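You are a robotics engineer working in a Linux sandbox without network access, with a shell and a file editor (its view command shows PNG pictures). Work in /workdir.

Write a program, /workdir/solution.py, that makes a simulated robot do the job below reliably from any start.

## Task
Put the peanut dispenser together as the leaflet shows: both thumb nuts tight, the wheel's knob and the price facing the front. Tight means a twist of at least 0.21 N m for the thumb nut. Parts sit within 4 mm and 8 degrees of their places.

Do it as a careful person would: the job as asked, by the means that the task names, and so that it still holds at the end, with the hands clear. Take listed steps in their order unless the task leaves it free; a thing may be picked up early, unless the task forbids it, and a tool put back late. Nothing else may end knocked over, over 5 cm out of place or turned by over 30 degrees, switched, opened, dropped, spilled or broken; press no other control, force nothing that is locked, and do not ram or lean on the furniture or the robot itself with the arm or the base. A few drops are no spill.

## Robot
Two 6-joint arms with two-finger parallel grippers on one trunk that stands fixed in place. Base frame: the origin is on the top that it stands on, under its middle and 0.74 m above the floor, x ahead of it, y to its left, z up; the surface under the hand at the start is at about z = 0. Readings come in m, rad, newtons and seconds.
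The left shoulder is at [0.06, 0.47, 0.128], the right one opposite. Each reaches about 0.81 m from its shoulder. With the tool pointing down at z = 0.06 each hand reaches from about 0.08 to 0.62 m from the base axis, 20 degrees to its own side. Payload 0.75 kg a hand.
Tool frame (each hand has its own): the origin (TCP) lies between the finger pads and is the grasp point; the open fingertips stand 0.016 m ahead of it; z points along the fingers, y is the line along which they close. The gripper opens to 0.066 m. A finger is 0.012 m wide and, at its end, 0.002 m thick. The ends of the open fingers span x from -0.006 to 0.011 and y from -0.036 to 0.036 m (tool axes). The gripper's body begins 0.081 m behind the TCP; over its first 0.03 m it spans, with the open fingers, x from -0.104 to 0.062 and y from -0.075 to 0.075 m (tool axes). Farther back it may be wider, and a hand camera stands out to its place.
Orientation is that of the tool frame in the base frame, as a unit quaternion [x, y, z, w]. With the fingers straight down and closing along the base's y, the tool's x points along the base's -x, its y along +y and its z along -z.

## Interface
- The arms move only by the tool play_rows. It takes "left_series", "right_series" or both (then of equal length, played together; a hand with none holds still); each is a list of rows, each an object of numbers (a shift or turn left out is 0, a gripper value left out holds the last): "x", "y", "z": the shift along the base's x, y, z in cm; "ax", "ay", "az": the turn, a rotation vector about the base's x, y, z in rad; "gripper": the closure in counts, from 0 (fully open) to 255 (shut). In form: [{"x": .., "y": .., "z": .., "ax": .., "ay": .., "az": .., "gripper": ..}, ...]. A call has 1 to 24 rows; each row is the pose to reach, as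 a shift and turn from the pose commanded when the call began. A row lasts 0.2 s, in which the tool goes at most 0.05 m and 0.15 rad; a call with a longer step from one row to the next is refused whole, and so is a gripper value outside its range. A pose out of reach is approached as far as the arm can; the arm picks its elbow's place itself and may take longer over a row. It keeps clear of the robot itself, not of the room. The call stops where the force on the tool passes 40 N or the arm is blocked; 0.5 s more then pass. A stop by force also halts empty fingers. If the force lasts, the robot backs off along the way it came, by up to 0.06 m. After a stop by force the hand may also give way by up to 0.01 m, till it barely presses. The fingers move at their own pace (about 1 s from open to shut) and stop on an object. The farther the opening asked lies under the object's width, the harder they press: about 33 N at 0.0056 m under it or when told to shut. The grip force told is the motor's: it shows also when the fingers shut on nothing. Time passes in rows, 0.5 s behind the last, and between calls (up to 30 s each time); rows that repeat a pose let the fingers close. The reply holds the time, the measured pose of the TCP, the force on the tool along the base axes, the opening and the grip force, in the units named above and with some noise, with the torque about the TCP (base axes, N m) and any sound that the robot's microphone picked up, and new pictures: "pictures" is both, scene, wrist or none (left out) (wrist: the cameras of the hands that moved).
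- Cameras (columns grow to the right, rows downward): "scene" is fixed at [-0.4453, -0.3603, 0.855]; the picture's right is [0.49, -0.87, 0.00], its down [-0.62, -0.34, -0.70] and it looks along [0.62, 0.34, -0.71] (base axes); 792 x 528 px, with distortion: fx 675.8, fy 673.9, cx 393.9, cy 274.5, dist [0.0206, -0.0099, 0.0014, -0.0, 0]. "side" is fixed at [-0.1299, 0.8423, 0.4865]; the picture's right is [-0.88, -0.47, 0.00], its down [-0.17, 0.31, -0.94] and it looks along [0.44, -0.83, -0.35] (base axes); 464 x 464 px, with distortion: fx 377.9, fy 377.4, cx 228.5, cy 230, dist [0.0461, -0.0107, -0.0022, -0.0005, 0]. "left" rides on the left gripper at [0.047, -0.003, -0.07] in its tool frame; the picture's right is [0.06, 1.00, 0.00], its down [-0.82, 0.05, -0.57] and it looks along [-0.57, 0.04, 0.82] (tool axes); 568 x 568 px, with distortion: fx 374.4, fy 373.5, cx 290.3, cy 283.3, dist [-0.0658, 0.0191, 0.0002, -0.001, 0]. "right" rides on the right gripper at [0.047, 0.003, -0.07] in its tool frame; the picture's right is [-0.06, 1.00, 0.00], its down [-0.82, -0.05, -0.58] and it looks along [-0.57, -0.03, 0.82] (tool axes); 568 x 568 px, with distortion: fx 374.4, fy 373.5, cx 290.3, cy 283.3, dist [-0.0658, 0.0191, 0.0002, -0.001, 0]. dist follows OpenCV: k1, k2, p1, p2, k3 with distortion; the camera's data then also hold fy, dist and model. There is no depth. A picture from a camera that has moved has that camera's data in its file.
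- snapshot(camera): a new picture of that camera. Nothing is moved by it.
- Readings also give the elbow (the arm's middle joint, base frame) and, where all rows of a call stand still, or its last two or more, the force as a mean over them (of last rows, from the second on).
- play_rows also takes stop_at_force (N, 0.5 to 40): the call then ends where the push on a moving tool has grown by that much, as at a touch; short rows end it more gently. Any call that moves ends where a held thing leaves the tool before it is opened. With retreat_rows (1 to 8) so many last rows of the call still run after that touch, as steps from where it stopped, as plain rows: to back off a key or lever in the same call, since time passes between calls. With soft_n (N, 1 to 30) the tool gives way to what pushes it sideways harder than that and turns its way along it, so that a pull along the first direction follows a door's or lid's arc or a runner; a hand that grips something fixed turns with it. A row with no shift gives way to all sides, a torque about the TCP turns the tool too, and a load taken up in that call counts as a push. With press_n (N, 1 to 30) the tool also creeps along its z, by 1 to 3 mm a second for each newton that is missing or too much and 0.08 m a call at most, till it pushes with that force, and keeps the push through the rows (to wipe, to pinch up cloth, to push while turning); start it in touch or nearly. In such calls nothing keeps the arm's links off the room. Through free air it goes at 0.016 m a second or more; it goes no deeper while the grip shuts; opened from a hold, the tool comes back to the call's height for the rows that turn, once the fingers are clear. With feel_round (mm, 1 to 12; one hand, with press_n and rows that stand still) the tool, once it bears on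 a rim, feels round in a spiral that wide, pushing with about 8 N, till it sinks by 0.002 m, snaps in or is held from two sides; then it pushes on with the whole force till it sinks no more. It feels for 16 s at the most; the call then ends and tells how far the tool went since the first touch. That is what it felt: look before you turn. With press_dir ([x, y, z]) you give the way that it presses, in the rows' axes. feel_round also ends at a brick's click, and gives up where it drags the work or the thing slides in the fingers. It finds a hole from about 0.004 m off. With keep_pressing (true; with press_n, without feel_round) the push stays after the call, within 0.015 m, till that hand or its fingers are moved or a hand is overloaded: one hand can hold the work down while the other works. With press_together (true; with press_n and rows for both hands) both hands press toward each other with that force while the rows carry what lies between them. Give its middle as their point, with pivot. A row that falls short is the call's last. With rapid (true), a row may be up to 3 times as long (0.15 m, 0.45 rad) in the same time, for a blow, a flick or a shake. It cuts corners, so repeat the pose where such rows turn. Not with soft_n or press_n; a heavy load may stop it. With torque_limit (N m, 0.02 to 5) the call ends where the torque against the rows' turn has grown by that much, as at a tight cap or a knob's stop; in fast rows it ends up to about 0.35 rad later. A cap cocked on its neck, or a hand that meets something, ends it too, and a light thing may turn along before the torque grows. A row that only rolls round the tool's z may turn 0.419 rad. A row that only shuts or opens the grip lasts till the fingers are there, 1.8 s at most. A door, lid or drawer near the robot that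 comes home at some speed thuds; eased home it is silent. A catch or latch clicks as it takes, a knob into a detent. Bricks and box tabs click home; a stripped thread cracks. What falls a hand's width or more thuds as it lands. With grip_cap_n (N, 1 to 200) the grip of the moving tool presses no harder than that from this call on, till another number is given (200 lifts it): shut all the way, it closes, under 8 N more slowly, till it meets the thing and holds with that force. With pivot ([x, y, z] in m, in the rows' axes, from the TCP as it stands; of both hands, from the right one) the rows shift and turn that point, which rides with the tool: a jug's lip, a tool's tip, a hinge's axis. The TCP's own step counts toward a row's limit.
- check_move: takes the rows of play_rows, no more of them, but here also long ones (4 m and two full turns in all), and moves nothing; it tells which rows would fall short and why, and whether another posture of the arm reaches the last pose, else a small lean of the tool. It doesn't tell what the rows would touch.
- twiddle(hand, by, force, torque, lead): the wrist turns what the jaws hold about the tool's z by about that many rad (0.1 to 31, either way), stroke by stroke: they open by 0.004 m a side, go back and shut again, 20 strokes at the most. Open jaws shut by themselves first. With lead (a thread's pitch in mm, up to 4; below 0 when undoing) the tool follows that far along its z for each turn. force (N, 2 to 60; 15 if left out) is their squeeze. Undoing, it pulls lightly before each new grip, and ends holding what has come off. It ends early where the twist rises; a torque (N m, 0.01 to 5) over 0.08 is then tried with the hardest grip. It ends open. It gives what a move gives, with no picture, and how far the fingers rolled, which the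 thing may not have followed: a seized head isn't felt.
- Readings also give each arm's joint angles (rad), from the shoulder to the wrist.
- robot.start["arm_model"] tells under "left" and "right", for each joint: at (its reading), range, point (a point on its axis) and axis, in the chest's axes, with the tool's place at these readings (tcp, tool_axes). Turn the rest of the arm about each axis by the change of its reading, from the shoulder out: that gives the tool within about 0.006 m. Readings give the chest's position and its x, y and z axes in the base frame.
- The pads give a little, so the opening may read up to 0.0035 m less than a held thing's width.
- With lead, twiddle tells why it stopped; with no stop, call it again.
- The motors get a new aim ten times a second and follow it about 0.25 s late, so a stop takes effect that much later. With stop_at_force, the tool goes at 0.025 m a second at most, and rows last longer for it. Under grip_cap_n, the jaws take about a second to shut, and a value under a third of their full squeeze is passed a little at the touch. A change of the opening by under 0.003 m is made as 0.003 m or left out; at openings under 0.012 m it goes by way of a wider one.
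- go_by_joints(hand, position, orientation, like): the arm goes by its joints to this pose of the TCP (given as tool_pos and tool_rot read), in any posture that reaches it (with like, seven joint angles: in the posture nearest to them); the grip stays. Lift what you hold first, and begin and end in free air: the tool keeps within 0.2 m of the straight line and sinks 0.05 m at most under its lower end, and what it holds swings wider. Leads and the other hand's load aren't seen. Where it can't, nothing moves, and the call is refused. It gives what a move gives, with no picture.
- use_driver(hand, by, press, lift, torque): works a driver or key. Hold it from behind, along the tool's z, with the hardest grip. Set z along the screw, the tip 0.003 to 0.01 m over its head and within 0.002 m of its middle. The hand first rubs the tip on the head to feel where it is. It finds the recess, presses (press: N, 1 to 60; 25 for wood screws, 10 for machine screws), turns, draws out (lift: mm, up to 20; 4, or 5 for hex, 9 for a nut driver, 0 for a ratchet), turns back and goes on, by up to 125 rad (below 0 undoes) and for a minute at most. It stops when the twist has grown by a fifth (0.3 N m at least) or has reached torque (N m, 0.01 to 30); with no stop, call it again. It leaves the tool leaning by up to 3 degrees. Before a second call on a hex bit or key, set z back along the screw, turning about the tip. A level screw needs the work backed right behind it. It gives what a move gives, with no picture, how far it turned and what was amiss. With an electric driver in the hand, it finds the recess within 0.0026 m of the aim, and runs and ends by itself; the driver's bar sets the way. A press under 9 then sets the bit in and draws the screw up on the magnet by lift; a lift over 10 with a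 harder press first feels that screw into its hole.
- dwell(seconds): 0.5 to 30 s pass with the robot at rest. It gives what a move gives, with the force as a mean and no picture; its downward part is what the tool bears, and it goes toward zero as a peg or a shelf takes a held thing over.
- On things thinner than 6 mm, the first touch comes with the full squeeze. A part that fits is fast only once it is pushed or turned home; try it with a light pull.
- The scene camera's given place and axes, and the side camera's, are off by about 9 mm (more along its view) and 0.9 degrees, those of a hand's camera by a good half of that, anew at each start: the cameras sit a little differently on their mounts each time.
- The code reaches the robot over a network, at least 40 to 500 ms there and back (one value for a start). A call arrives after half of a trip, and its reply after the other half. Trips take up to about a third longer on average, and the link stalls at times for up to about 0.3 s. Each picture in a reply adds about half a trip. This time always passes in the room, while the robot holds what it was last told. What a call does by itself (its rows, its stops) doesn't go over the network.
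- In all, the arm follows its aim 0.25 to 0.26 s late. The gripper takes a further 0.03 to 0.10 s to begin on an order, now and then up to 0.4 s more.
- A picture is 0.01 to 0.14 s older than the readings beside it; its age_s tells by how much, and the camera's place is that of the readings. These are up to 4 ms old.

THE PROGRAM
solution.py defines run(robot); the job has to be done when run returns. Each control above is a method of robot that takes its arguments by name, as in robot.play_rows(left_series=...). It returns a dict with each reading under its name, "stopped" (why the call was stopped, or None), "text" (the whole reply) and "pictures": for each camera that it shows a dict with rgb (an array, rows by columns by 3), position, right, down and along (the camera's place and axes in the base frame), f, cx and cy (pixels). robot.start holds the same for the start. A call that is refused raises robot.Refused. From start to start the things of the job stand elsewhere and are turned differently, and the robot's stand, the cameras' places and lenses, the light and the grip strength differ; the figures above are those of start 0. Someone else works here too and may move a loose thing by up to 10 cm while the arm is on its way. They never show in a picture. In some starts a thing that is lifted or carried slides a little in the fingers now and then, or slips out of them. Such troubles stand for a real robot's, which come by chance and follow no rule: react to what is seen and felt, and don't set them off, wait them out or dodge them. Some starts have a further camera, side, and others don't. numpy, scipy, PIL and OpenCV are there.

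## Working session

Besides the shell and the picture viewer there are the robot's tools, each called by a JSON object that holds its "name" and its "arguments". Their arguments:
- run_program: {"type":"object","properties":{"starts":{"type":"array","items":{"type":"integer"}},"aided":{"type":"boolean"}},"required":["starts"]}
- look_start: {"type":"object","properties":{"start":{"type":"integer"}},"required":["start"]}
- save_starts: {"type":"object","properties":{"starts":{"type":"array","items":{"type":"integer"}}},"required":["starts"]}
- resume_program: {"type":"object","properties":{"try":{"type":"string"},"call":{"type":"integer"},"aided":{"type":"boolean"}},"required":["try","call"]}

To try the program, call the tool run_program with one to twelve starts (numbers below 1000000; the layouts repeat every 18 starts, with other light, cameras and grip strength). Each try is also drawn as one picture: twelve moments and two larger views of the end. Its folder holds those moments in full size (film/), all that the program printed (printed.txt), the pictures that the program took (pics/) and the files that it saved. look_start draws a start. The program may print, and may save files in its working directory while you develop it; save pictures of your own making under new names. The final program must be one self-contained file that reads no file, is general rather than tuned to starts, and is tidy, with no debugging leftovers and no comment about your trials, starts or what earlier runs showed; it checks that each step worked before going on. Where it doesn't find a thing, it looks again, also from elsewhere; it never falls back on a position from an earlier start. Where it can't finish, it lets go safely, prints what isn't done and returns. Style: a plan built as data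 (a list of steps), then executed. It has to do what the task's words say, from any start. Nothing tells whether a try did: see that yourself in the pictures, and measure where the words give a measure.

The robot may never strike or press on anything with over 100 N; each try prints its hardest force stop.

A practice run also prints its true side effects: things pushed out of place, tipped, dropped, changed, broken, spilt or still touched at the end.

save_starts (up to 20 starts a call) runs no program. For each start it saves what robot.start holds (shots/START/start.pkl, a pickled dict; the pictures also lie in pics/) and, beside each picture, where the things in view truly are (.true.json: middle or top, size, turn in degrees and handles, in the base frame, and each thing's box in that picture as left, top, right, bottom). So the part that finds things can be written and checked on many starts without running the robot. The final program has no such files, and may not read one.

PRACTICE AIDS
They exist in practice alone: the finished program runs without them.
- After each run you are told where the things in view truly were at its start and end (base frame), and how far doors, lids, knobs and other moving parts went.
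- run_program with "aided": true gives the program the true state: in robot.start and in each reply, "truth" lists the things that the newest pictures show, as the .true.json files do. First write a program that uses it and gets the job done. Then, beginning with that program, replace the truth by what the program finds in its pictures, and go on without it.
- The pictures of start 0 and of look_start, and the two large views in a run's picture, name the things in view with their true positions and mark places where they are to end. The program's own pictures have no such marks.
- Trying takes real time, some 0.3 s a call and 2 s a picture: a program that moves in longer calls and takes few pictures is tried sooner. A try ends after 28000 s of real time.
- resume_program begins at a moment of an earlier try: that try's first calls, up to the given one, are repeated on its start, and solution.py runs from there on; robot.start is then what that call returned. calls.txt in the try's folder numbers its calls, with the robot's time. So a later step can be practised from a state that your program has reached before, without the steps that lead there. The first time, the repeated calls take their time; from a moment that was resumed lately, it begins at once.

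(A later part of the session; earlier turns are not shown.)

```bash
cd /workdir && wc -l src/* && ls backup dev && cat src/10_geometry.py src/20_shapes.py
```

```text
  108 src/10_geometry.py
  227 src/20_shapes.py
  177 src/30_vision.py
  281 src/40_arm.py
   68 src/50_plan.py
  242 src/60_world.py
  133 src/65_finder.py
   52 src/70_calibration.py
  451 src/80_job.py
 1739 total
backup:
src_017
src_018

dev:
ba.py
ba2.py
base0.py
base1.py
build.py
common.py
e1.py
e2.py
e3.py
ed.py
fing0.py
fing1.py
g.sh
kin0.py
kin1.py
kin2.py
lib.py
models0.py
mont.py
mroom.py
mv.py
opt.py
ov.py
pic.py
rs.py
show.py
t1.py
t10.py
t11.py
t12.py
t13.py
t2.py
t20.py
t21.py
t22.py
t23.py
t3.py
t4.py
t5.py
t6.py
t7.py
t8.py
t9.py
vis0.py
w_exp.py
w_feel.py
w_main.py
w_survey.py
wrap.py
"""Assembles the peanut dispenser with two soft arms and their hand cameras.

Every part is known as a small solid model whose edges are fitted to the pictures. Looks at the
dispenser's foot calibrate the arms; looks at the part in the fingers guide each insertion.
Lengths are in mm and angles in rad. A pose is a 4 x 4 matrix, and a twist is a small shift
followed by a rotation vector, both in the pose's own axes.
"""
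from collections import Counter
from dataclasses import dataclass
from functools import cached_property, lru_cache
from itertools import chain, islice, product

import cv2
import numpy as np
from scipy.spatial import ConvexHull
from scipy.spatial.transform import Rotation

DEG = np.pi / 180
UP = np.array([0, 0, 1.0])
RANDOM = np.random.default_rng(0)
norm = np.linalg.norm


class Trouble(Exception):
    """Something did not work out; the text says what."""


class Stop(Trouble):
    """A move was cut short."""


# ---------------------------------------------------------------- poses

def rot(vector):
    return cv2.Rodrigues(np.asarray(vector, float))[0]


def rotvec(matrix):
    return Rotation.from_matrix(matrix[:3, :3]).as_rotvec()


def pose(place=(0, 0, 0), axes=None):
    result = np.eye(4)
    result[:3, 3] = place
    if axes is not None:
        result[:3, :3] = axes
    return result


def turn(x=0, y=0, z=0):
    return pose(axes=rot((x, y, z)))


def flat(x=0, y=0, z=0, yaw=0):
    return pose((x, y, z), rot((0, 0, yaw)))


def inv(frame):
    return pose(-frame[:3, :3].T @ frame[:3, 3], frame[:3, :3].T)


def apply(frame, points):
    return np.asarray(points) @ frame[:3, :3].T + frame[:3, 3]


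def twist(vector):
    return pose(vector[:3], rot(vector[3:]))


def untwist(frame):
    return np.r_[frame[:3, 3], rotvec(frame)]


def raised(frame, height):
    return pose((0, 0, height)) @ frame


def heading(frame):
    return np.arctan2(frame[1, 0], frame[0, 0])


def lean(frame):
    return np.arccos(np.clip(frame[2, 2], -1, 1))


def level(frame):
    """The pose without its height and its lean."""
    return flat(*frame[:2, 3], 0, heading(frame))


def wrap(angle, period=2 * np.pi):
    return (angle + period / 2) % period - period / 2


def blend(start, end, share):
    axes = rot(rotvec(end @ inv(start)) * share) @ start[:3, :3]
    return pose(start[:3, 3] + (end[:3, 3] - start[:3, 3]) * share, axes)


def spread(shift, degrees, about=np.eye(4)):
    """Covariance of a twist whose shifts and turns are independent in the frame `about`."""
    sigma = np.r_[np.broadcast_to(shift, 3), np.broadcast_to(degrees, 3) * DEG]
    carry = np.zeros((6, 6))
    carry[:3, :3] = carry[3:, 3:] = about[:3, :3]
    carry[:3, 3:] = np.cross(about[:3, 3], about[:3, :3].T).T
    return carry @ np.diag(sigma ** 2) @ carry.T


# ---------------------------------------------------------------- solid models

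def box(xs, ys, zs):
    return np.array(list(product(xs, ys, zs)), float)


def rect(a, b, z):
    return np.array([(a, b, z), (-a, b, z), (-a, -b, z), (a, -b, z)], float)


def ring(radius, z, x=0, y=0):
    angles = np.arange(24) * np.pi / 12
    return np.c_[x + radius * np.cos(angles), y + radius * np.sin(angles), np.full(24, z)]


def rod(radius, bottom, top, x=0, y=0):
    return np.r_[ring(radius, bottom, x, y), ring(radius, top, x, y)]


def sides(*loops):
    """The four walls that lie between these rectangles."""
    return [np.concatenate([loop[[i, i - 1]] for loop in loops]) for i in range(4)]


def walls(a, b, bottom, top, thick):
    return sides(*(rect(a - t, b - t, z) for t in (0, thick) for z in (bottom, top)))


def rounded(corners, radius):
    steps = np.arange(4) * np.pi / 6
    octant = np.array([(np.cos(u) * np.cos(v), np.sin(u) * np.cos(v), np.sin(v))
                       for v in steps[:3] for u in steps] + [(0, 0, 1)])
    middle = corners.mean(0)
    return np.concatenate([c + np.sign(c - middle) * radius * (octant - 1) for c in corners])


def along(a, b, step):
    """Points on the line from a to b, each followed by the line's direction."""
    count = max(1, int(norm(b - a) / step))
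    shares = (np.arange(count)[:, None] + 0.5) / count
    return np.c_[a + (b - a) * shares, np.tile((b - a) / norm(b - a), (count, 1))]


class Shape:
    """A union of convex solids, with the edges and drawn outlines that a camera can see on it.

    The `cloud` is a sparse set of points all over it. A `yellow` shape's edges part yellow from other colours.
    """

    def __init__(self, solids, outlines=(), step=1.5, yellow=False):
        self.solids, self.planes, self.yellow = solids, [], yellow
        rows = []
        for corners in solids:
            hull = ConvexHull(corners)
            faces = hull.equations
            self.planes.append(faces[np.unique(faces.round(4) + 0.0, axis=0, return_index=True)[1]])
            for f, k in np.ndindex(hull.neighbors.shape):
                g = hull.neighbors[f, k]
                if g > f and faces[f, :3] @ faces[g, :3] < 0.9995:
                    line = along(*corners[np.delete(hull.simplices[f], k)], step)
                    rows.append(np.c_[line, np.tile(np.r_[faces[f, :3], faces[g, :3]], (len(line), 1))])
        rows = np.concatenate(rows)
        rows = [rows[self.is_edge(*np.split(rows, 4, axis=1))]]
        for loop in outlines:
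            for a, b in zip(loop, np.roll(loop, 1, axis=0)):
                rows.append(np.pad(along(a, b, step), ((0, 0), (0, 6))))
        self.points, self.tangents, self.side_a, self.side_b = np.split(np.concatenate(rows), 4, axis=1)
        self.smooth = (self.side_a * self.side_b).sum(1) > 0.83
        self.hull = ConvexHull(np.concatenate(solids))
        self.low, self.high = self.hull.min_bound, self.hull.max_bound
        self.middle = (self.low + self.high) / 2
        points = np.r_[self.hull.points[self.hull.vertices], self.points]
        self.cloud = points[np.unique(points // 14, axis=0, return_index=True)[1]]

    def distance(self, points):
        """A close lower bound on how far the points are from the shape."""
        bounds = [np.maximum((points @ planes[:, :3].T + planes[:, 3]).max(1),
                             norm(points - points.clip(solid.min(0), solid.max(0)), axis=1))
                  for solid, planes in zip(self.solids, self.planes)]
        return np.min(bounds, axis=0)

    def inside(self, points):
        return np.any([(points @ p[:, :3].T + p[:, 3]).max(1) < 1e-6 for p in self.planes], axis=0)

    def is_edge(self, points, tangents, side_a, side_b):
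        """Tells the edges of the union from the seams between its solids."""
        out = (side_a + side_b) / norm(side_a + side_b, axis=1, keepdims=True)
        across = np.cross(tangents, out)
        filled = sum(self.inside(points + 0.2 * (np.cos(a) * out + np.sin(a) * across)).astype(int)
                     for a in (np.arange(12) + 0.27) * np.pi / 6)
        smooth = (side_a * side_b).sum(1) > 0.83
        return np.where(smooth, ~self.inside(points + 0.2 * out), (filled != 6) & (filled < 11))

    def hides(self, points, eye, margin=-0.05):
        """Which of the points have a solid between them and the eye."""
        hidden = np.zeros(len(points), bool)
        for planes in self.planes:
            near = points @ planes[:, :3].T + planes[:, 3] - margin
            far = planes[:, :3] @ eye + planes[:, 3] - margin
            cross = near / np.where(near == far, 1e-9, near - far)
            enter = np.where(near > 0, np.where(far > 0, 2, cross), 0).max(1)
            leave = np.where((near <= 0) & (far > 0), cross, 1).min(1)
            hidden |= enter < leave
        return hidden

    def edges(self, eye):
        """The edge points that are seen from the eye, and their tangents."""
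        sight = eye - self.points
        grazing = (sight * self.side_a).sum(1) * (sight * self.side_b).sum(1) < 0
        index = np.flatnonzero(~self.smooth | grazing)
        lifted = self.points[index] + 0.3 * sight[index] / norm(sight[index], axis=1, keepdims=True)
        index = index[~self.hides(lifted, eye)]
        return self.points[index], self.tangents[index]


BOTH = (-1, 1)


def foot_shape():
    solids = [rounded(box((-100, 100), (-70, 70), (2, 14)), 3.5)]
    for s in BOTH:
        solids += [rod(9, 14, 88, 70 * s, 10), rod(3.9, 88, 106.7, 70 * s, 10),
                   box((51 * s, 53.8 * s), (-22.8, 42.8), (14, 18.5))]
        solids += [box((20 * s, 51 * s), (10 + 30 * t, 10 + 32.8 * t), (14, 18.5)) for t in BOTH]
    return Shape(solids + [wall + (-62, -54, 0) for wall in walls(35.8, 8.8, 14, 25.4, 5.1)])


def dish_shape():
    rim = sides(*(rect(a, b, z) for a, b in ((50, 29), (47.1, 23.6)) for z in (0, 18)))
    dividers = [box((23.6 * s, 27.1 * s), (-23.6, 23.6), (4, 18)) for s in BOTH]
    return Shape(rim + dividers + [box((-47.1, 47.1), (-23.6, 23.6), (0, 4))])


def bridge_shape():
    arms = [box((29.9 * s, 85 * s), (-14.9, 14.9), (0, 8)) for s in BOTH]
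    return Shape(walls(29.9, 29.9, 0, 8, 5.3) + arms, [ring(4.7, 8, 70 * s) for s in BOTH])


def spout_shape():
    funnel = sides(rect(24, 24, 27), rect(21.7, 21.7, 27), rect(16.3, 16.3, 0), rect(13.5, 13.5, 0))
    return Shape(walls(28, 28, 26, 42, 3.3) + walls(25, 25, 26, 29, 3.3) + funnel)


def housing_shape():
    solids = [box((28 * s, 24.8 * s), (-28, 28), (8.5, 50)) for s in BOTH]
    solids += [box((-24.8, 24.8), (28 * s, 24.8 * s), (8.5, 30)) for s in BOTH]
    cheek = ((24.8, 30), (4.9, 30), (4.9, 46), (8, 50), (24.8, 50))
    solids += [np.array([(x * s, y * t, z) for x, z in cheek for y in (24.8, 28)]) for s in BOTH for t in BOTH]
    return Shape(solids + walls(24.9, 24.9, 0, 8.5, 3.9))


def wheel_shape():
    """The axle runs along y, with the knob at its negative end."""
    rounds = [rod(14.3, -47.3, -38.3), rod(4, -38.3, 31.4), rod(7, -22.3, 22.3)]
    vanes = [apply(turn(y=k * 60 * DEG), box((-19, 19), (-19.2, 19.2), (-1.5, 1.5))) for k in range(3)]
    return Shape([solid + (0, 0, 17.2) for solid in [apply(turn(x=-90 * DEG), r) for r in rounds] + vanes])


def hopper_shape():
    profile = ((60, 108), (60, 48.2), (24, 8))
    faces = [np.array([(x * u, y * s, z) for x, z in profile for u in BOTH for y in (25, 28)]) for s in BOTH]
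    ends = [np.array([((x - t) * s, y, z) for x, z in profile[k:k + 2] for t in (0, 3) for y in (-25, 25)])
            for s in BOTH for k in (0, 1)]
    labels = [np.array([(x, 28 * s, z) for x, z in ((-40, 63.7), (40, 63.7), (40, 91.4), (-40, 91.4))]) for s in BOTH]
    return Shape(faces + ends + walls(24, 25, 0, 8, 3.5), labels)


def lid_shape():
    return Shape([rounded(box((-61, 61), (-29, 29), (8, 12)), 1.2), box((-56, 56), (-24, 24), (0, 8)),
                  rod(7.5, 12, 21.5), rod(11.4, 21.5, 33.2)])


def board_shape():
    rests = [box((41 * s, 51 * s), (-52, 8), (6, 18)) for s in BOTH]
    return Shape([box((-100, 100), (-62.5, 62.5), (0, 6)), box((-40, 40), (38, 57), (6, 18))] + rests)


def leaflet_shape():
    panel = apply(pose((125, -96.5, 0), rot((60 * DEG, 0, 0))), rect(50, 35, 0) + (0, 51, 0))
    return Shape([np.r_[rect(210, 96, 0), box((-210, 210), (57, 60), [265])]], [panel], step=4)


SHAPES = {
    "foot": foot_shape(),
    "dish": dish_shape(),
    "cup": Shape([np.r_[ring(21, 2), ring(22.5, 40)]], [ring(21.5, 40)]),
    "bridge": bridge_shape(),
    "nut": Shape([rod(14.8, 4, 15)], [ring(4.1, 15)]),
    "spout": spout_shape(),
    "housing": housing_shape(),
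    "wheel": wheel_shape(),
    "hopper": hopper_shape(),
    "lid": lid_shape(),
    "plate": Shape([rounded(box((-30, 30), (-3, 3), (0, 42)), 1.5)], step=1, yellow=True),
    "board": board_shape(),
    "case": Shape([box((-100, 100), (-75, 75), (0, 130))], [rect(100, 24, 130)], step=4),
    "leaflet": leaflet_shape(),
    "unseen": Shape([box((-100, 800), (-700, 700), (-200, 270))], step=100),
    "arm base": Shape([rod(104, 0, 22), rod(66, 22, 160), box((-210, -60), (-50, 50), (0, 50))], step=4),
    "arm's berth": Shape([rod(132, 0, 45), rod(92, 45, 200)], step=20),
    "mast": Shape([rod(51, 0, 42), rod(38, 42, 85), np.r_[ring(26, 70), ring(30, 600, -150)]], step=4),
}


class Fingers:
    """The two fingers in the tool frame at a given opening: their outline and the view they block."""

    OUTLINE = np.array([[(-2, 0, 16), (-17, 4.2, -26)], [(-2, 0, 16), (7.8, 0, 16)], [(7.8, 2, 16), (16.6, 19.8, -26)]])
    BODY = np.array([(-2, 0, 16), (7.8, 0, 16), (7.8, 2, 16), (-2, 2, 16), (-27, 7, -54), (-22, 28, -54),
                     (30, 5.6, -42), (20, 26.5, -42), (34, 7, -54), (33, 29, -50), (33, 7, -62), (33, 29, -62)])

    yellow = False

    def __init__(self, opening):
        self.opening = opening

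    def side(self, points, sign):
        return (points + (0, self.opening / 2, 0)) * (1, sign, 1)

    def edges(self, eye):
        lines = np.concatenate([along(*self.side(ends, s), 1.2)[1:] for s in BOTH for ends in self.OUTLINE])
        return lines[:, :3], lines[:, 3:]

    def bodies(self):
        return [self.side(self.BODY, s) for s in BOTH]
```

```bash
cd /workdir && cat src/40_arm.py src/50_plan.py
```

```text
# ---------------------------------------------------------------- the arms

UPPER_ARM, ELBOW_BEND, FOREARM, HAND = np.hypot(300, 60), np.arctan2(60, 300), 300.0, 199.7
REACH = UPPER_ARM + FOREARM - 9
LOWEST = np.array([-2.9, -1.5, 0.45, -1.5, 0.3, -2.98])
HIGHEST = np.array([2.9, 1.17, 2.85, 1.5, 2.13, 2.98])
DOWN = pose(axes=np.diag([-1.0, 1, -1]))
OPEN = 66.0
PINCH = np.array([2.5, 0, 10])
PARKED = np.array([0, -0.5, 1.75, 0, 1.8, 0])
SHOULDER, ROLL = np.eye(6)[[1, 5]]
DROOP = np.array([0, 0.0027, 0.0023, 0.011, 0.004, 0])
FRICTION, FRICTION_BY_LOAD = np.array([0.0023, 0.0005, 0.006, 0.0025, 0.0035, 0.004]), 0.002 * SHOULDER
TIPS, FINGERS = 16, 24
CALIBRATION_SIGMA = np.r_[np.full(6, 1.7 * DEG), np.array([0.1, 0.2, 0.6, 0.6]) * DEG, [0.8] * 3, [0.4 * DEG] * 3]


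def hand_spheres(opening):
    """Spheres (x, y, z, radius) in the tool frame that cover the hand: its TIPS, the rest of its FINGERS, its body."""
    finger = [(0, 1.5, 14, 2), (6, 1.5, 14, 2), (-1, 3, 8, 3.5), (7, 3, 8, 3.5), (-3, 5.5, 0, 5.5), (8, 5.5, 0, 5.5),
              (-5, 8.5, -12, 8), (11, 8.5, -12, 8), (-9, 13, -30, 12), (14, 13, -30, 12),
              (-13, 18, -53, 16), (18, 18, -53, 16)]
    spheres = [(x, s * (y + opening / 2), z, r) for x, y, z, r in finger for s in BOTH]
    spheres += [(x, y, -96, 18) for x in (-13, 13) for y in range(-66, 67, 22)]
    spheres += [(50, 0, -78, 18), (-55, 0, -130, 25)] + [(-82, y, -128, 29) for y in (-8, 8)]
    return np.array(spheres + [(0, 0, z, 40) for z in (-125, -160, -200)], float)


class Arm:
    """One arm: its kinematics, its errors as learnt from pictures, and its moves.

    Joint angles are those of the motors. `tool` and `joints_for` go between them and the true pose,
    by the `errors` of the joints and by a `trim` that holds only where the hand is at work.
    """

    def __init__(self, robot, side):
        self.robot, self.side = robot, side
        start = robot.start
        self.shoulder = (np.array(start["arm_model"][side]["point"][1]) + start["chest position"]) * 1000
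        self.errors, self.trim = np.zeros(len(CALIBRATION_SIGMA)), pose()
        self.read(start)
        self.aim, self.anchored = self.joints.copy(), False
        self.drag = np.zeros((2, 6))
        self.stated_mount = inv(self.forward(self.joints)) @ Picture(start["pictures"][side], self).stated
        self.mount = None
        self.load = self.hold = self.grasped = None

    def read(self, reply):
        self.reply = reply
        self.opening = reply[self.side + "_width"] * 1000
        axes = Rotation.from_quat(reply[self.side + "_tool_rot"]).as_matrix()
        self.joints = self.inverse(pose(np.array(reply[self.side + "_tool_pos"]) * 1000, axes))

    @property
    def parked(self):
        return abs(self.joints - PARKED).max() < 0.08

    # Kinematics

    def links(self, q):
        """Poses of the upper arm, the forearm at the elbow, the wrist and the tool."""
        upper = pose(self.shoulder, rot((0, 0, q[0])) @ rot((0, q[1], 0)))
        fore = upper @ pose((60, 0, 300), rot((0, q[2], 0)))
        wrist = fore @ pose((0, 0, FOREARM), rot((0, 0, q[3])) @ rot((0, q[4], 0)))
        return upper, fore, wrist, wrist @ flat(z=HAND, yaw=q[5])

    def forward(self, q):
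        return self.links(q)[3]

    def inverse(self, frame):
        wrist = frame[:3, 3] - frame[:3, 2] * HAND - self.shoulder
        span = np.clip(norm(wrist), 50, UPPER_ARM + FOREARM - 0.01)
        waist, slope = np.arctan2(wrist[1], wrist[0]), np.arctan2(norm(wrist[:2]), wrist[2])
        upper = slope - np.arccos((UPPER_ARM ** 2 + span ** 2 - FOREARM ** 2) / (2 * UPPER_ARM * span)) - ELBOW_BEND
        fore = slope + np.arccos((FOREARM ** 2 + span ** 2 - UPPER_ARM ** 2) / (2 * FOREARM * span))
        rest = (rot((0, 0, waist)) @ rot((0, fore, 0))).T @ frame[:3, :3]
        return np.array([waist, upper, fore - upper, np.arctan2(rest[1, 2], rest[0, 2]), lean(rest),
                         np.arctan2(rest[2, 1], -rest[2, 0])])

    @staticmethod
    def burden(q):
        """The torques of gravity on the joints, in N m."""
        pitch = q[1] + q[2]
        elbow = 3.4 * np.sin(pitch)
        forearm_roll = -0.63 * np.sin(pitch) * np.sin(q[4]) * np.sin(q[3])
        wrist = 0.63 * (np.sin(pitch) * np.cos(q[4]) * np.cos(q[3]) + np.cos(pitch) * np.sin(q[4]))
        return np.array([0, 6.2 * np.sin(q[1] + ELBOW_BEND) + elbow, elbow, forearm_roll, wrist, 0])

    def bend(self, q, errors):
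        """How far the joints truly stand from their motors: a zero offset, and sag under gravity."""
        return errors[:6] + np.r_[0, errors[6:10], 0] * self.burden(q)

    def taut(self, q, ways=np.zeros(6)):
        """The aim that holds the motors at these angles, each on the point of moving in its way (-1, 0 or 1)."""
        burden = self.burden(q)
        friction = FRICTION + FRICTION_BY_LOAD * burden + np.where(ways > 0, *self.drag)
        return q - DROOP * burden + ways * friction

    def tool(self, q=None, errors=None):
        q = self.joints if q is None else q
        errors = self.errors if errors is None else errors
        return self.trim @ self.forward(q + self.bend(q, errors)) @ twist(errors[10:])

    def joints_for(self, frame):
        q = self.inverse(inv(self.trim) @ frame @ inv(twist(self.errors[10:])))
        return q - self.bend(q, self.errors)

    def ease(self, frame):
        """How far the pose lies within the arm's limits, in rad; below zero it is out of reach."""
        if norm(frame[:3, 3] - frame[:3, 2] * HAND - self.shoulder) > REACH:
            return -1.0
        q = self.joints_for(frame)
        return min((q - LOWEST).min(), (HIGHEST - q).min())

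    def spheres(self, frame, opening):
        """Spheres in the base frame that cover the hand and the forearm at this pose."""
        hand = hand_spheres(min(opening, OPEN))
        hand[:, :3] = apply(frame, hand[:, :3])
        fore = self.links(self.inverse(frame))[1]
        return np.r_[hand, np.c_[apply(fore, box([0], [0], range(0, 300, 45))), np.full(7, 42)]]

    # Moves

    def play(self, aims, pace=1.0, rest=0, closure=None, **options):
        """Commands the joint angles in turn; `pace` is the share of the top speed."""
        path = [self.aim]
        for aim in aims:
            frames = [self.forward(q) for q in np.linspace(path[-1], aim, 7)]
            steps = [untwist(inv(a) @ b) for a, b in zip(frames, frames[1:])]
            count = int(6 * max(max(norm(step[:3]) / 44, norm(step[3:]) / 0.13) for step in steps) / pace) + 1
            path += list(np.linspace(path[-1], aim, count + 1)[1:])
        path = path[1:] + [path[-1]] * rest
        while path:
            batch, path = path[:24], path[24:]
            start, rows = self.forward(self.aim), []
            for end in map(self.forward, batch):
                values = np.r_[(end - start)[:3, 3] / 10, rotvec(end @ inv(start))]
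                rows.append(dict(zip(("x", "y", "z", "ax", "ay", "az"), values.tolist())))
                if closure is not None:
                    rows[-1]["gripper"] = closure
            before = self.joints  #dev
            self.read(self.robot.play_rows(**{self.side + "_series": rows}, **options))
            record(self, before, batch)  #dev
            self.aim = batch[-1].copy()
            if self.reply["stopped"] or "out of reach" in self.reply["text"]:
                self.aim, self.anchored = self.joints.copy(), False
                notes = [line for line in self.reply["text"].splitlines() if "out of reach" in line]
                raise Stop(f"the {self.side} arm stopped: {self.reply['stopped'] or notes[0]}")

    def anchor(self, q):
        """Commands a pose near the present one outright, since rows only count from the last command."""
        frame = self.forward(q)
        self.read(self.robot.go_by_joints(hand=self.side, position=(frame[:3, 3] / 1000).tolist(),
                                          orientation=Rotation.from_matrix(frame[:3, :3]).as_quat().tolist(),
                                          like=self.reply[self.side + "_joint angles"]))
        dbg("anchor", (q - self.joints) * 1000, self.reply["text"].splitlines()[0])  #dev
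        self.aim, self.anchored = q.copy(), True

    def sweep(self, q):
        """A long move to the joint angles. Where the arm is held up on the way, it goes back a little."""
        start, self.drag = self.joints, np.zeros((2, 6))
        self.play([self.taut(q, np.sign(q - start) * (abs(q - start) > 0.02))], 0.5 if self.load else 0.8, rest=3)
        if not self.anchored:
            self.anchor(self.taut(q))
        short = norm((self.tool() - self.tool(q))[:3, 3])
        dbg("      sweep", short, (self.joints - q) * 1000)  #dev
        if short > 22:
            self.play([self.taut(self.joints + (start - self.joints) * 0.3)], 0.4, rest=1)
            raise Trouble(f"something holds up the {self.side} arm")

    def relax(self):
        """Takes the push out of all joints."""
        self.play([self.taut(self.joints)], rest=1)

    def grip(self, opening):
        closure = int(np.clip(round(255 * (1 - opening / OPEN)), 0, 255))
        self.play([self.aim], rest=3, closure=closure)

    def holds(self, width):
        """Whether the shut fingers stand as they would on something of this width."""
        return max(0.7, width - 5) < self.opening < width + 2.5

    def nudge(self, steps, learn=True):
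        """Moves each joint by its step, making up for its friction; those without a step are left alone.

        With `learn`, how far a joint then stays behind its aim is added to its `drag` in that way.
        """
        start, ways = self.joints, np.sign(steps)
        taut = np.where(ways, self.taut(start, ways), self.aim)
        self.play([taut, taut + ways * np.maximum(abs(steps), 0.0012)], 0.4, rest=1)
        if learn:
            behind = (self.aim - self.taut(self.joints, ways)) * ways
            stuck = (self.joints - start) * ways < 0.0005
            self.drag = np.clip(self.drag + np.array([ways > 0, ways < 0]) * behind * np.where(stuck, 1, 0.4), -0.008, 0.015)

    def steps_to(self, goal, point, tolerance, span=30, tilt=0.016):
        """The joint steps that take `point` of the tool to where the goal has it, less those too small to matter.

        The wrist sticks and jumps, so it is left alone within `tilt`, and the other joints make up for it.
        A turn about the vertical counts by how far it moves something `span` away.
        """
        def miss(q):
            frame = self.tool(q)
            return np.r_[apply(goal, point) - apply(frame, point), span * rotvec(goal @ inv(frame))[2]]

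        wanted, free = self.joints_for(goal), [0, 1, 2, 5]
        wanted[3:5] = np.where(abs(wanted - self.joints)[3:5] > tilt, wanted[3:5], self.joints[3:5])
        levers = np.array([miss(wanted) - miss(wanted + 1e-4 * unit) for unit in np.eye(6)[free]]).T / 1e-4
        wanted[free] += np.linalg.solve(levers, miss(wanted))
        steps = wanted - self.joints
        sideways = norm(levers - np.outer(levers[:, 1], levers[2] / levers[2, 1]), axis=0)
        self.residue = sideways * steps[free]  #dev
        steps[[0, 2, 5]] *= (sideways * abs(steps[free]) > tolerance)[[0, 2, 3]]
        return steps

    def height(self, point):
        return apply(self.tool(), point)[2]

    def radius(self, point):
        """How far the point sinks for each rad of the shoulder."""
        return norm((apply(self.tool(), point) - self.shoulder)[:2])

    def glide(self, goal, point=np.zeros(3)):
        self.nudge(self.steps_to(goal, point, 0.5))

    def poise(self, goal, point, tolerance, lift, span=30, tries=30):
        """Comes to rest where a swing of the shoulder alone, by `lift` downward, will reach the goal.

        One joint alone moves the hand truly, whereas several together make it wander by a millimetre.
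        """
        for _ in range(tries):
            steps = self.steps_to(goal, point, tolerance, span)
            steps[1] -= lift / self.radius(point)
            above = self.height(point) - apply(goal, point)[2] - lift
            dbg("      poise", self.residue, above, steps * 1000, (self.drag[:, :3] * 1000).ravel().round())  #dev
            if abs(above) < 2 and abs(steps[1]) * self.radius(point) < 2.5:
                steps[1] = 0
            if not steps.any():
                return True
            self.nudge(steps)
        return False

    def lower(self, goal, point, way=UP, swing=False, stride=3.5, leeway=np.inf):
        """Brings `point` to the goal against the direction `way`, pushing only lightly. Tells how much is left.

        With `swing` the shoulder alone does it, and gives up if the point strays by more than `leeway`.
        """
        def rest():
            return apply(self.tool(), point) - apply(goal, point)

        left, stalls, extra = rest() @ way, 0, 0
        while left > 0.5 and stalls < 5 and extra < 3:
            if swing:
                steps = SHOULDER * min(left, stride) / self.radius(point)
            else:
                steps = self.steps_to(pose(way * max(0, left - stride)) @ goal, point, 0.4, tilt=0.025)
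            if way is UP:
                steps[1] = max(0, steps[1]) + extra * 0.003
            self.nudge(steps, learn=way is not UP)
            before, left = left, rest() @ way
            extra = extra + 1 if before - left < 0.3 * min(before, stride) else 0
            stalls += extra > 0
            dbg("      lower", left, -rest()[:2], steps * 1000, self.reply[self.side + "_contact_force"])  #dev
            if norm(rest()[:2]) > leeway:
                break
        return left

    def look(self):
        """A new picture of the hand's camera. The first ones also tell where the camera sits on the hand."""
        for _ in range(4):
            picture = Picture(self.robot.snapshot(camera=self.side)["pictures"][self.side], self)
            if self.mount is None:
                found = fit_fingers(picture, inv(self.stated_mount), self.opening)
                self.mount = inv(found.frame) if found.score > 0.75 else None
            if self.mount is not None:
                for body in Fingers(self.opening).bodies():
                    picture.cover(picture.blocked, apply(inv(self.mount), body))
                return picture
        raise Trouble(f"the {self.side} camera does not show the fingers clearly")


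# ---------------------------------------------------------------- the plan

@dataclass(frozen=True)
class Hold:
    """A way to pinch a part: where, across which width, along which headings and with which tilts of the hand."""
    point: tuple
    width: float
    headings: tuple = (0, 180)
    tilts: tuple = (0, -10, 10, -20, 20, -30, 30, -40, 40, -50, 50)
    cost: float = 0.0


ALL_ROUND, ACROSS = tuple(range(0, 360, 30)), (90, 270)
HOLDS = {
    "dish": [Hold((0, 0, 12), 58)],
    "cup": [Hold((0, 0, 30), 45, ALL_ROUND)],
    "bridge": [Hold((0, 0, 5), 60), Hold((0, 0, 7.2), 60, tilts=(0,), cost=1)],
    "nut": [Hold((0, 0, 11), 30, ALL_ROUND, (0, -10, 10, -20, 20))],
    "spout": [Hold((0, 0, 36), 56, (0, 180) + ACROSS)],
    "housing": [Hold((0, 0, 34), 56, ACROSS), Hold((0, 0, 23), 56, cost=0.3)],
    "wheel": [Hold((0, -43.2, 17.2), 28.6, ACROSS)],
    "hopper": [Hold((0, 0, 88), 56)],
    "lid": [Hold((0, 0, 27), 22.8, ALL_ROUND)],
    "plate": [Hold((0, 0, 32), 6), Hold((0, 0, 32), 60, ACROSS, cost=1)],
}
SYMMETRY = {"case": 2, "dish": 2, "cup": 12, "bridge": 2, "nut": 12, "spout": 4, "housing": 2, "hopper": 2, "lid": 2}


@dataclass
class Step:
    """One step of the leaflet. `seat` is the part's place in the frame of the foot, whose front is -y.

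    On its way down into its `host` the part passes `gates`: each is a height over the seat, and the
    play that is left to either side from there on. In a `blind` step the held part hides the
    dispenser from the hand's camera.
    """
    text: str
    name: str
    seat: tuple
    host: str
    gates: list
    torque: float = 0.0
    blind: bool = False

    @property
    def kind(self):
        return self.name.split()[-1]

    @property
    def depth(self):
        return self.gates[0][0]


PLAN = [
    Step("set the dish between the foot's brackets", "dish", (0, 10, 14), "foot", [(4.5, 0.8)]),
    Step("stand the cup in the dish", "cup", (0, 10, 18), "dish", [(13, 1.2)]),
    Step("lay the bridge on the posts", "bridge", (0, 10, 88), "foot", [(18.5, 0.8), (7.2, 0.7)]),
    Step("tighten the left thumb nut", "left nut", (-70, 10, 96), "foot", [(12, 0.8)], torque=0.21),
    Step("tighten the right thumb nut", "right nut", (70, 10, 96), "foot", [(12, 0.8)], torque=0.21),
    Step("hang the spout in the bridge", "spout", (0, 10, 70), "bridge", [(26, 4), (4, 1.5)]),
    Step("set the housing in the spout", "housing", (0, 10, 104), "spout", [(8, 0.8)]),
    Step("lay the wheel in the notches, knob to the front", "wheel", (0, 10, 120.8), "housing", [(35, 2), (19, 1)]),
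    Step("set the hopper in the housing", "hopper", (0, 10, 146), "housing", [(8, 0.8)], blind=True),
    Step("put the lid on the hopper", "lid", (0, 10, 246), "hopper", [(8, 0.8)], blind=True),
    Step("stand the price plate in its slot, price to the front", "plate", (-62, -54, 17), "foot", [(8, 0.8)]),
]
```

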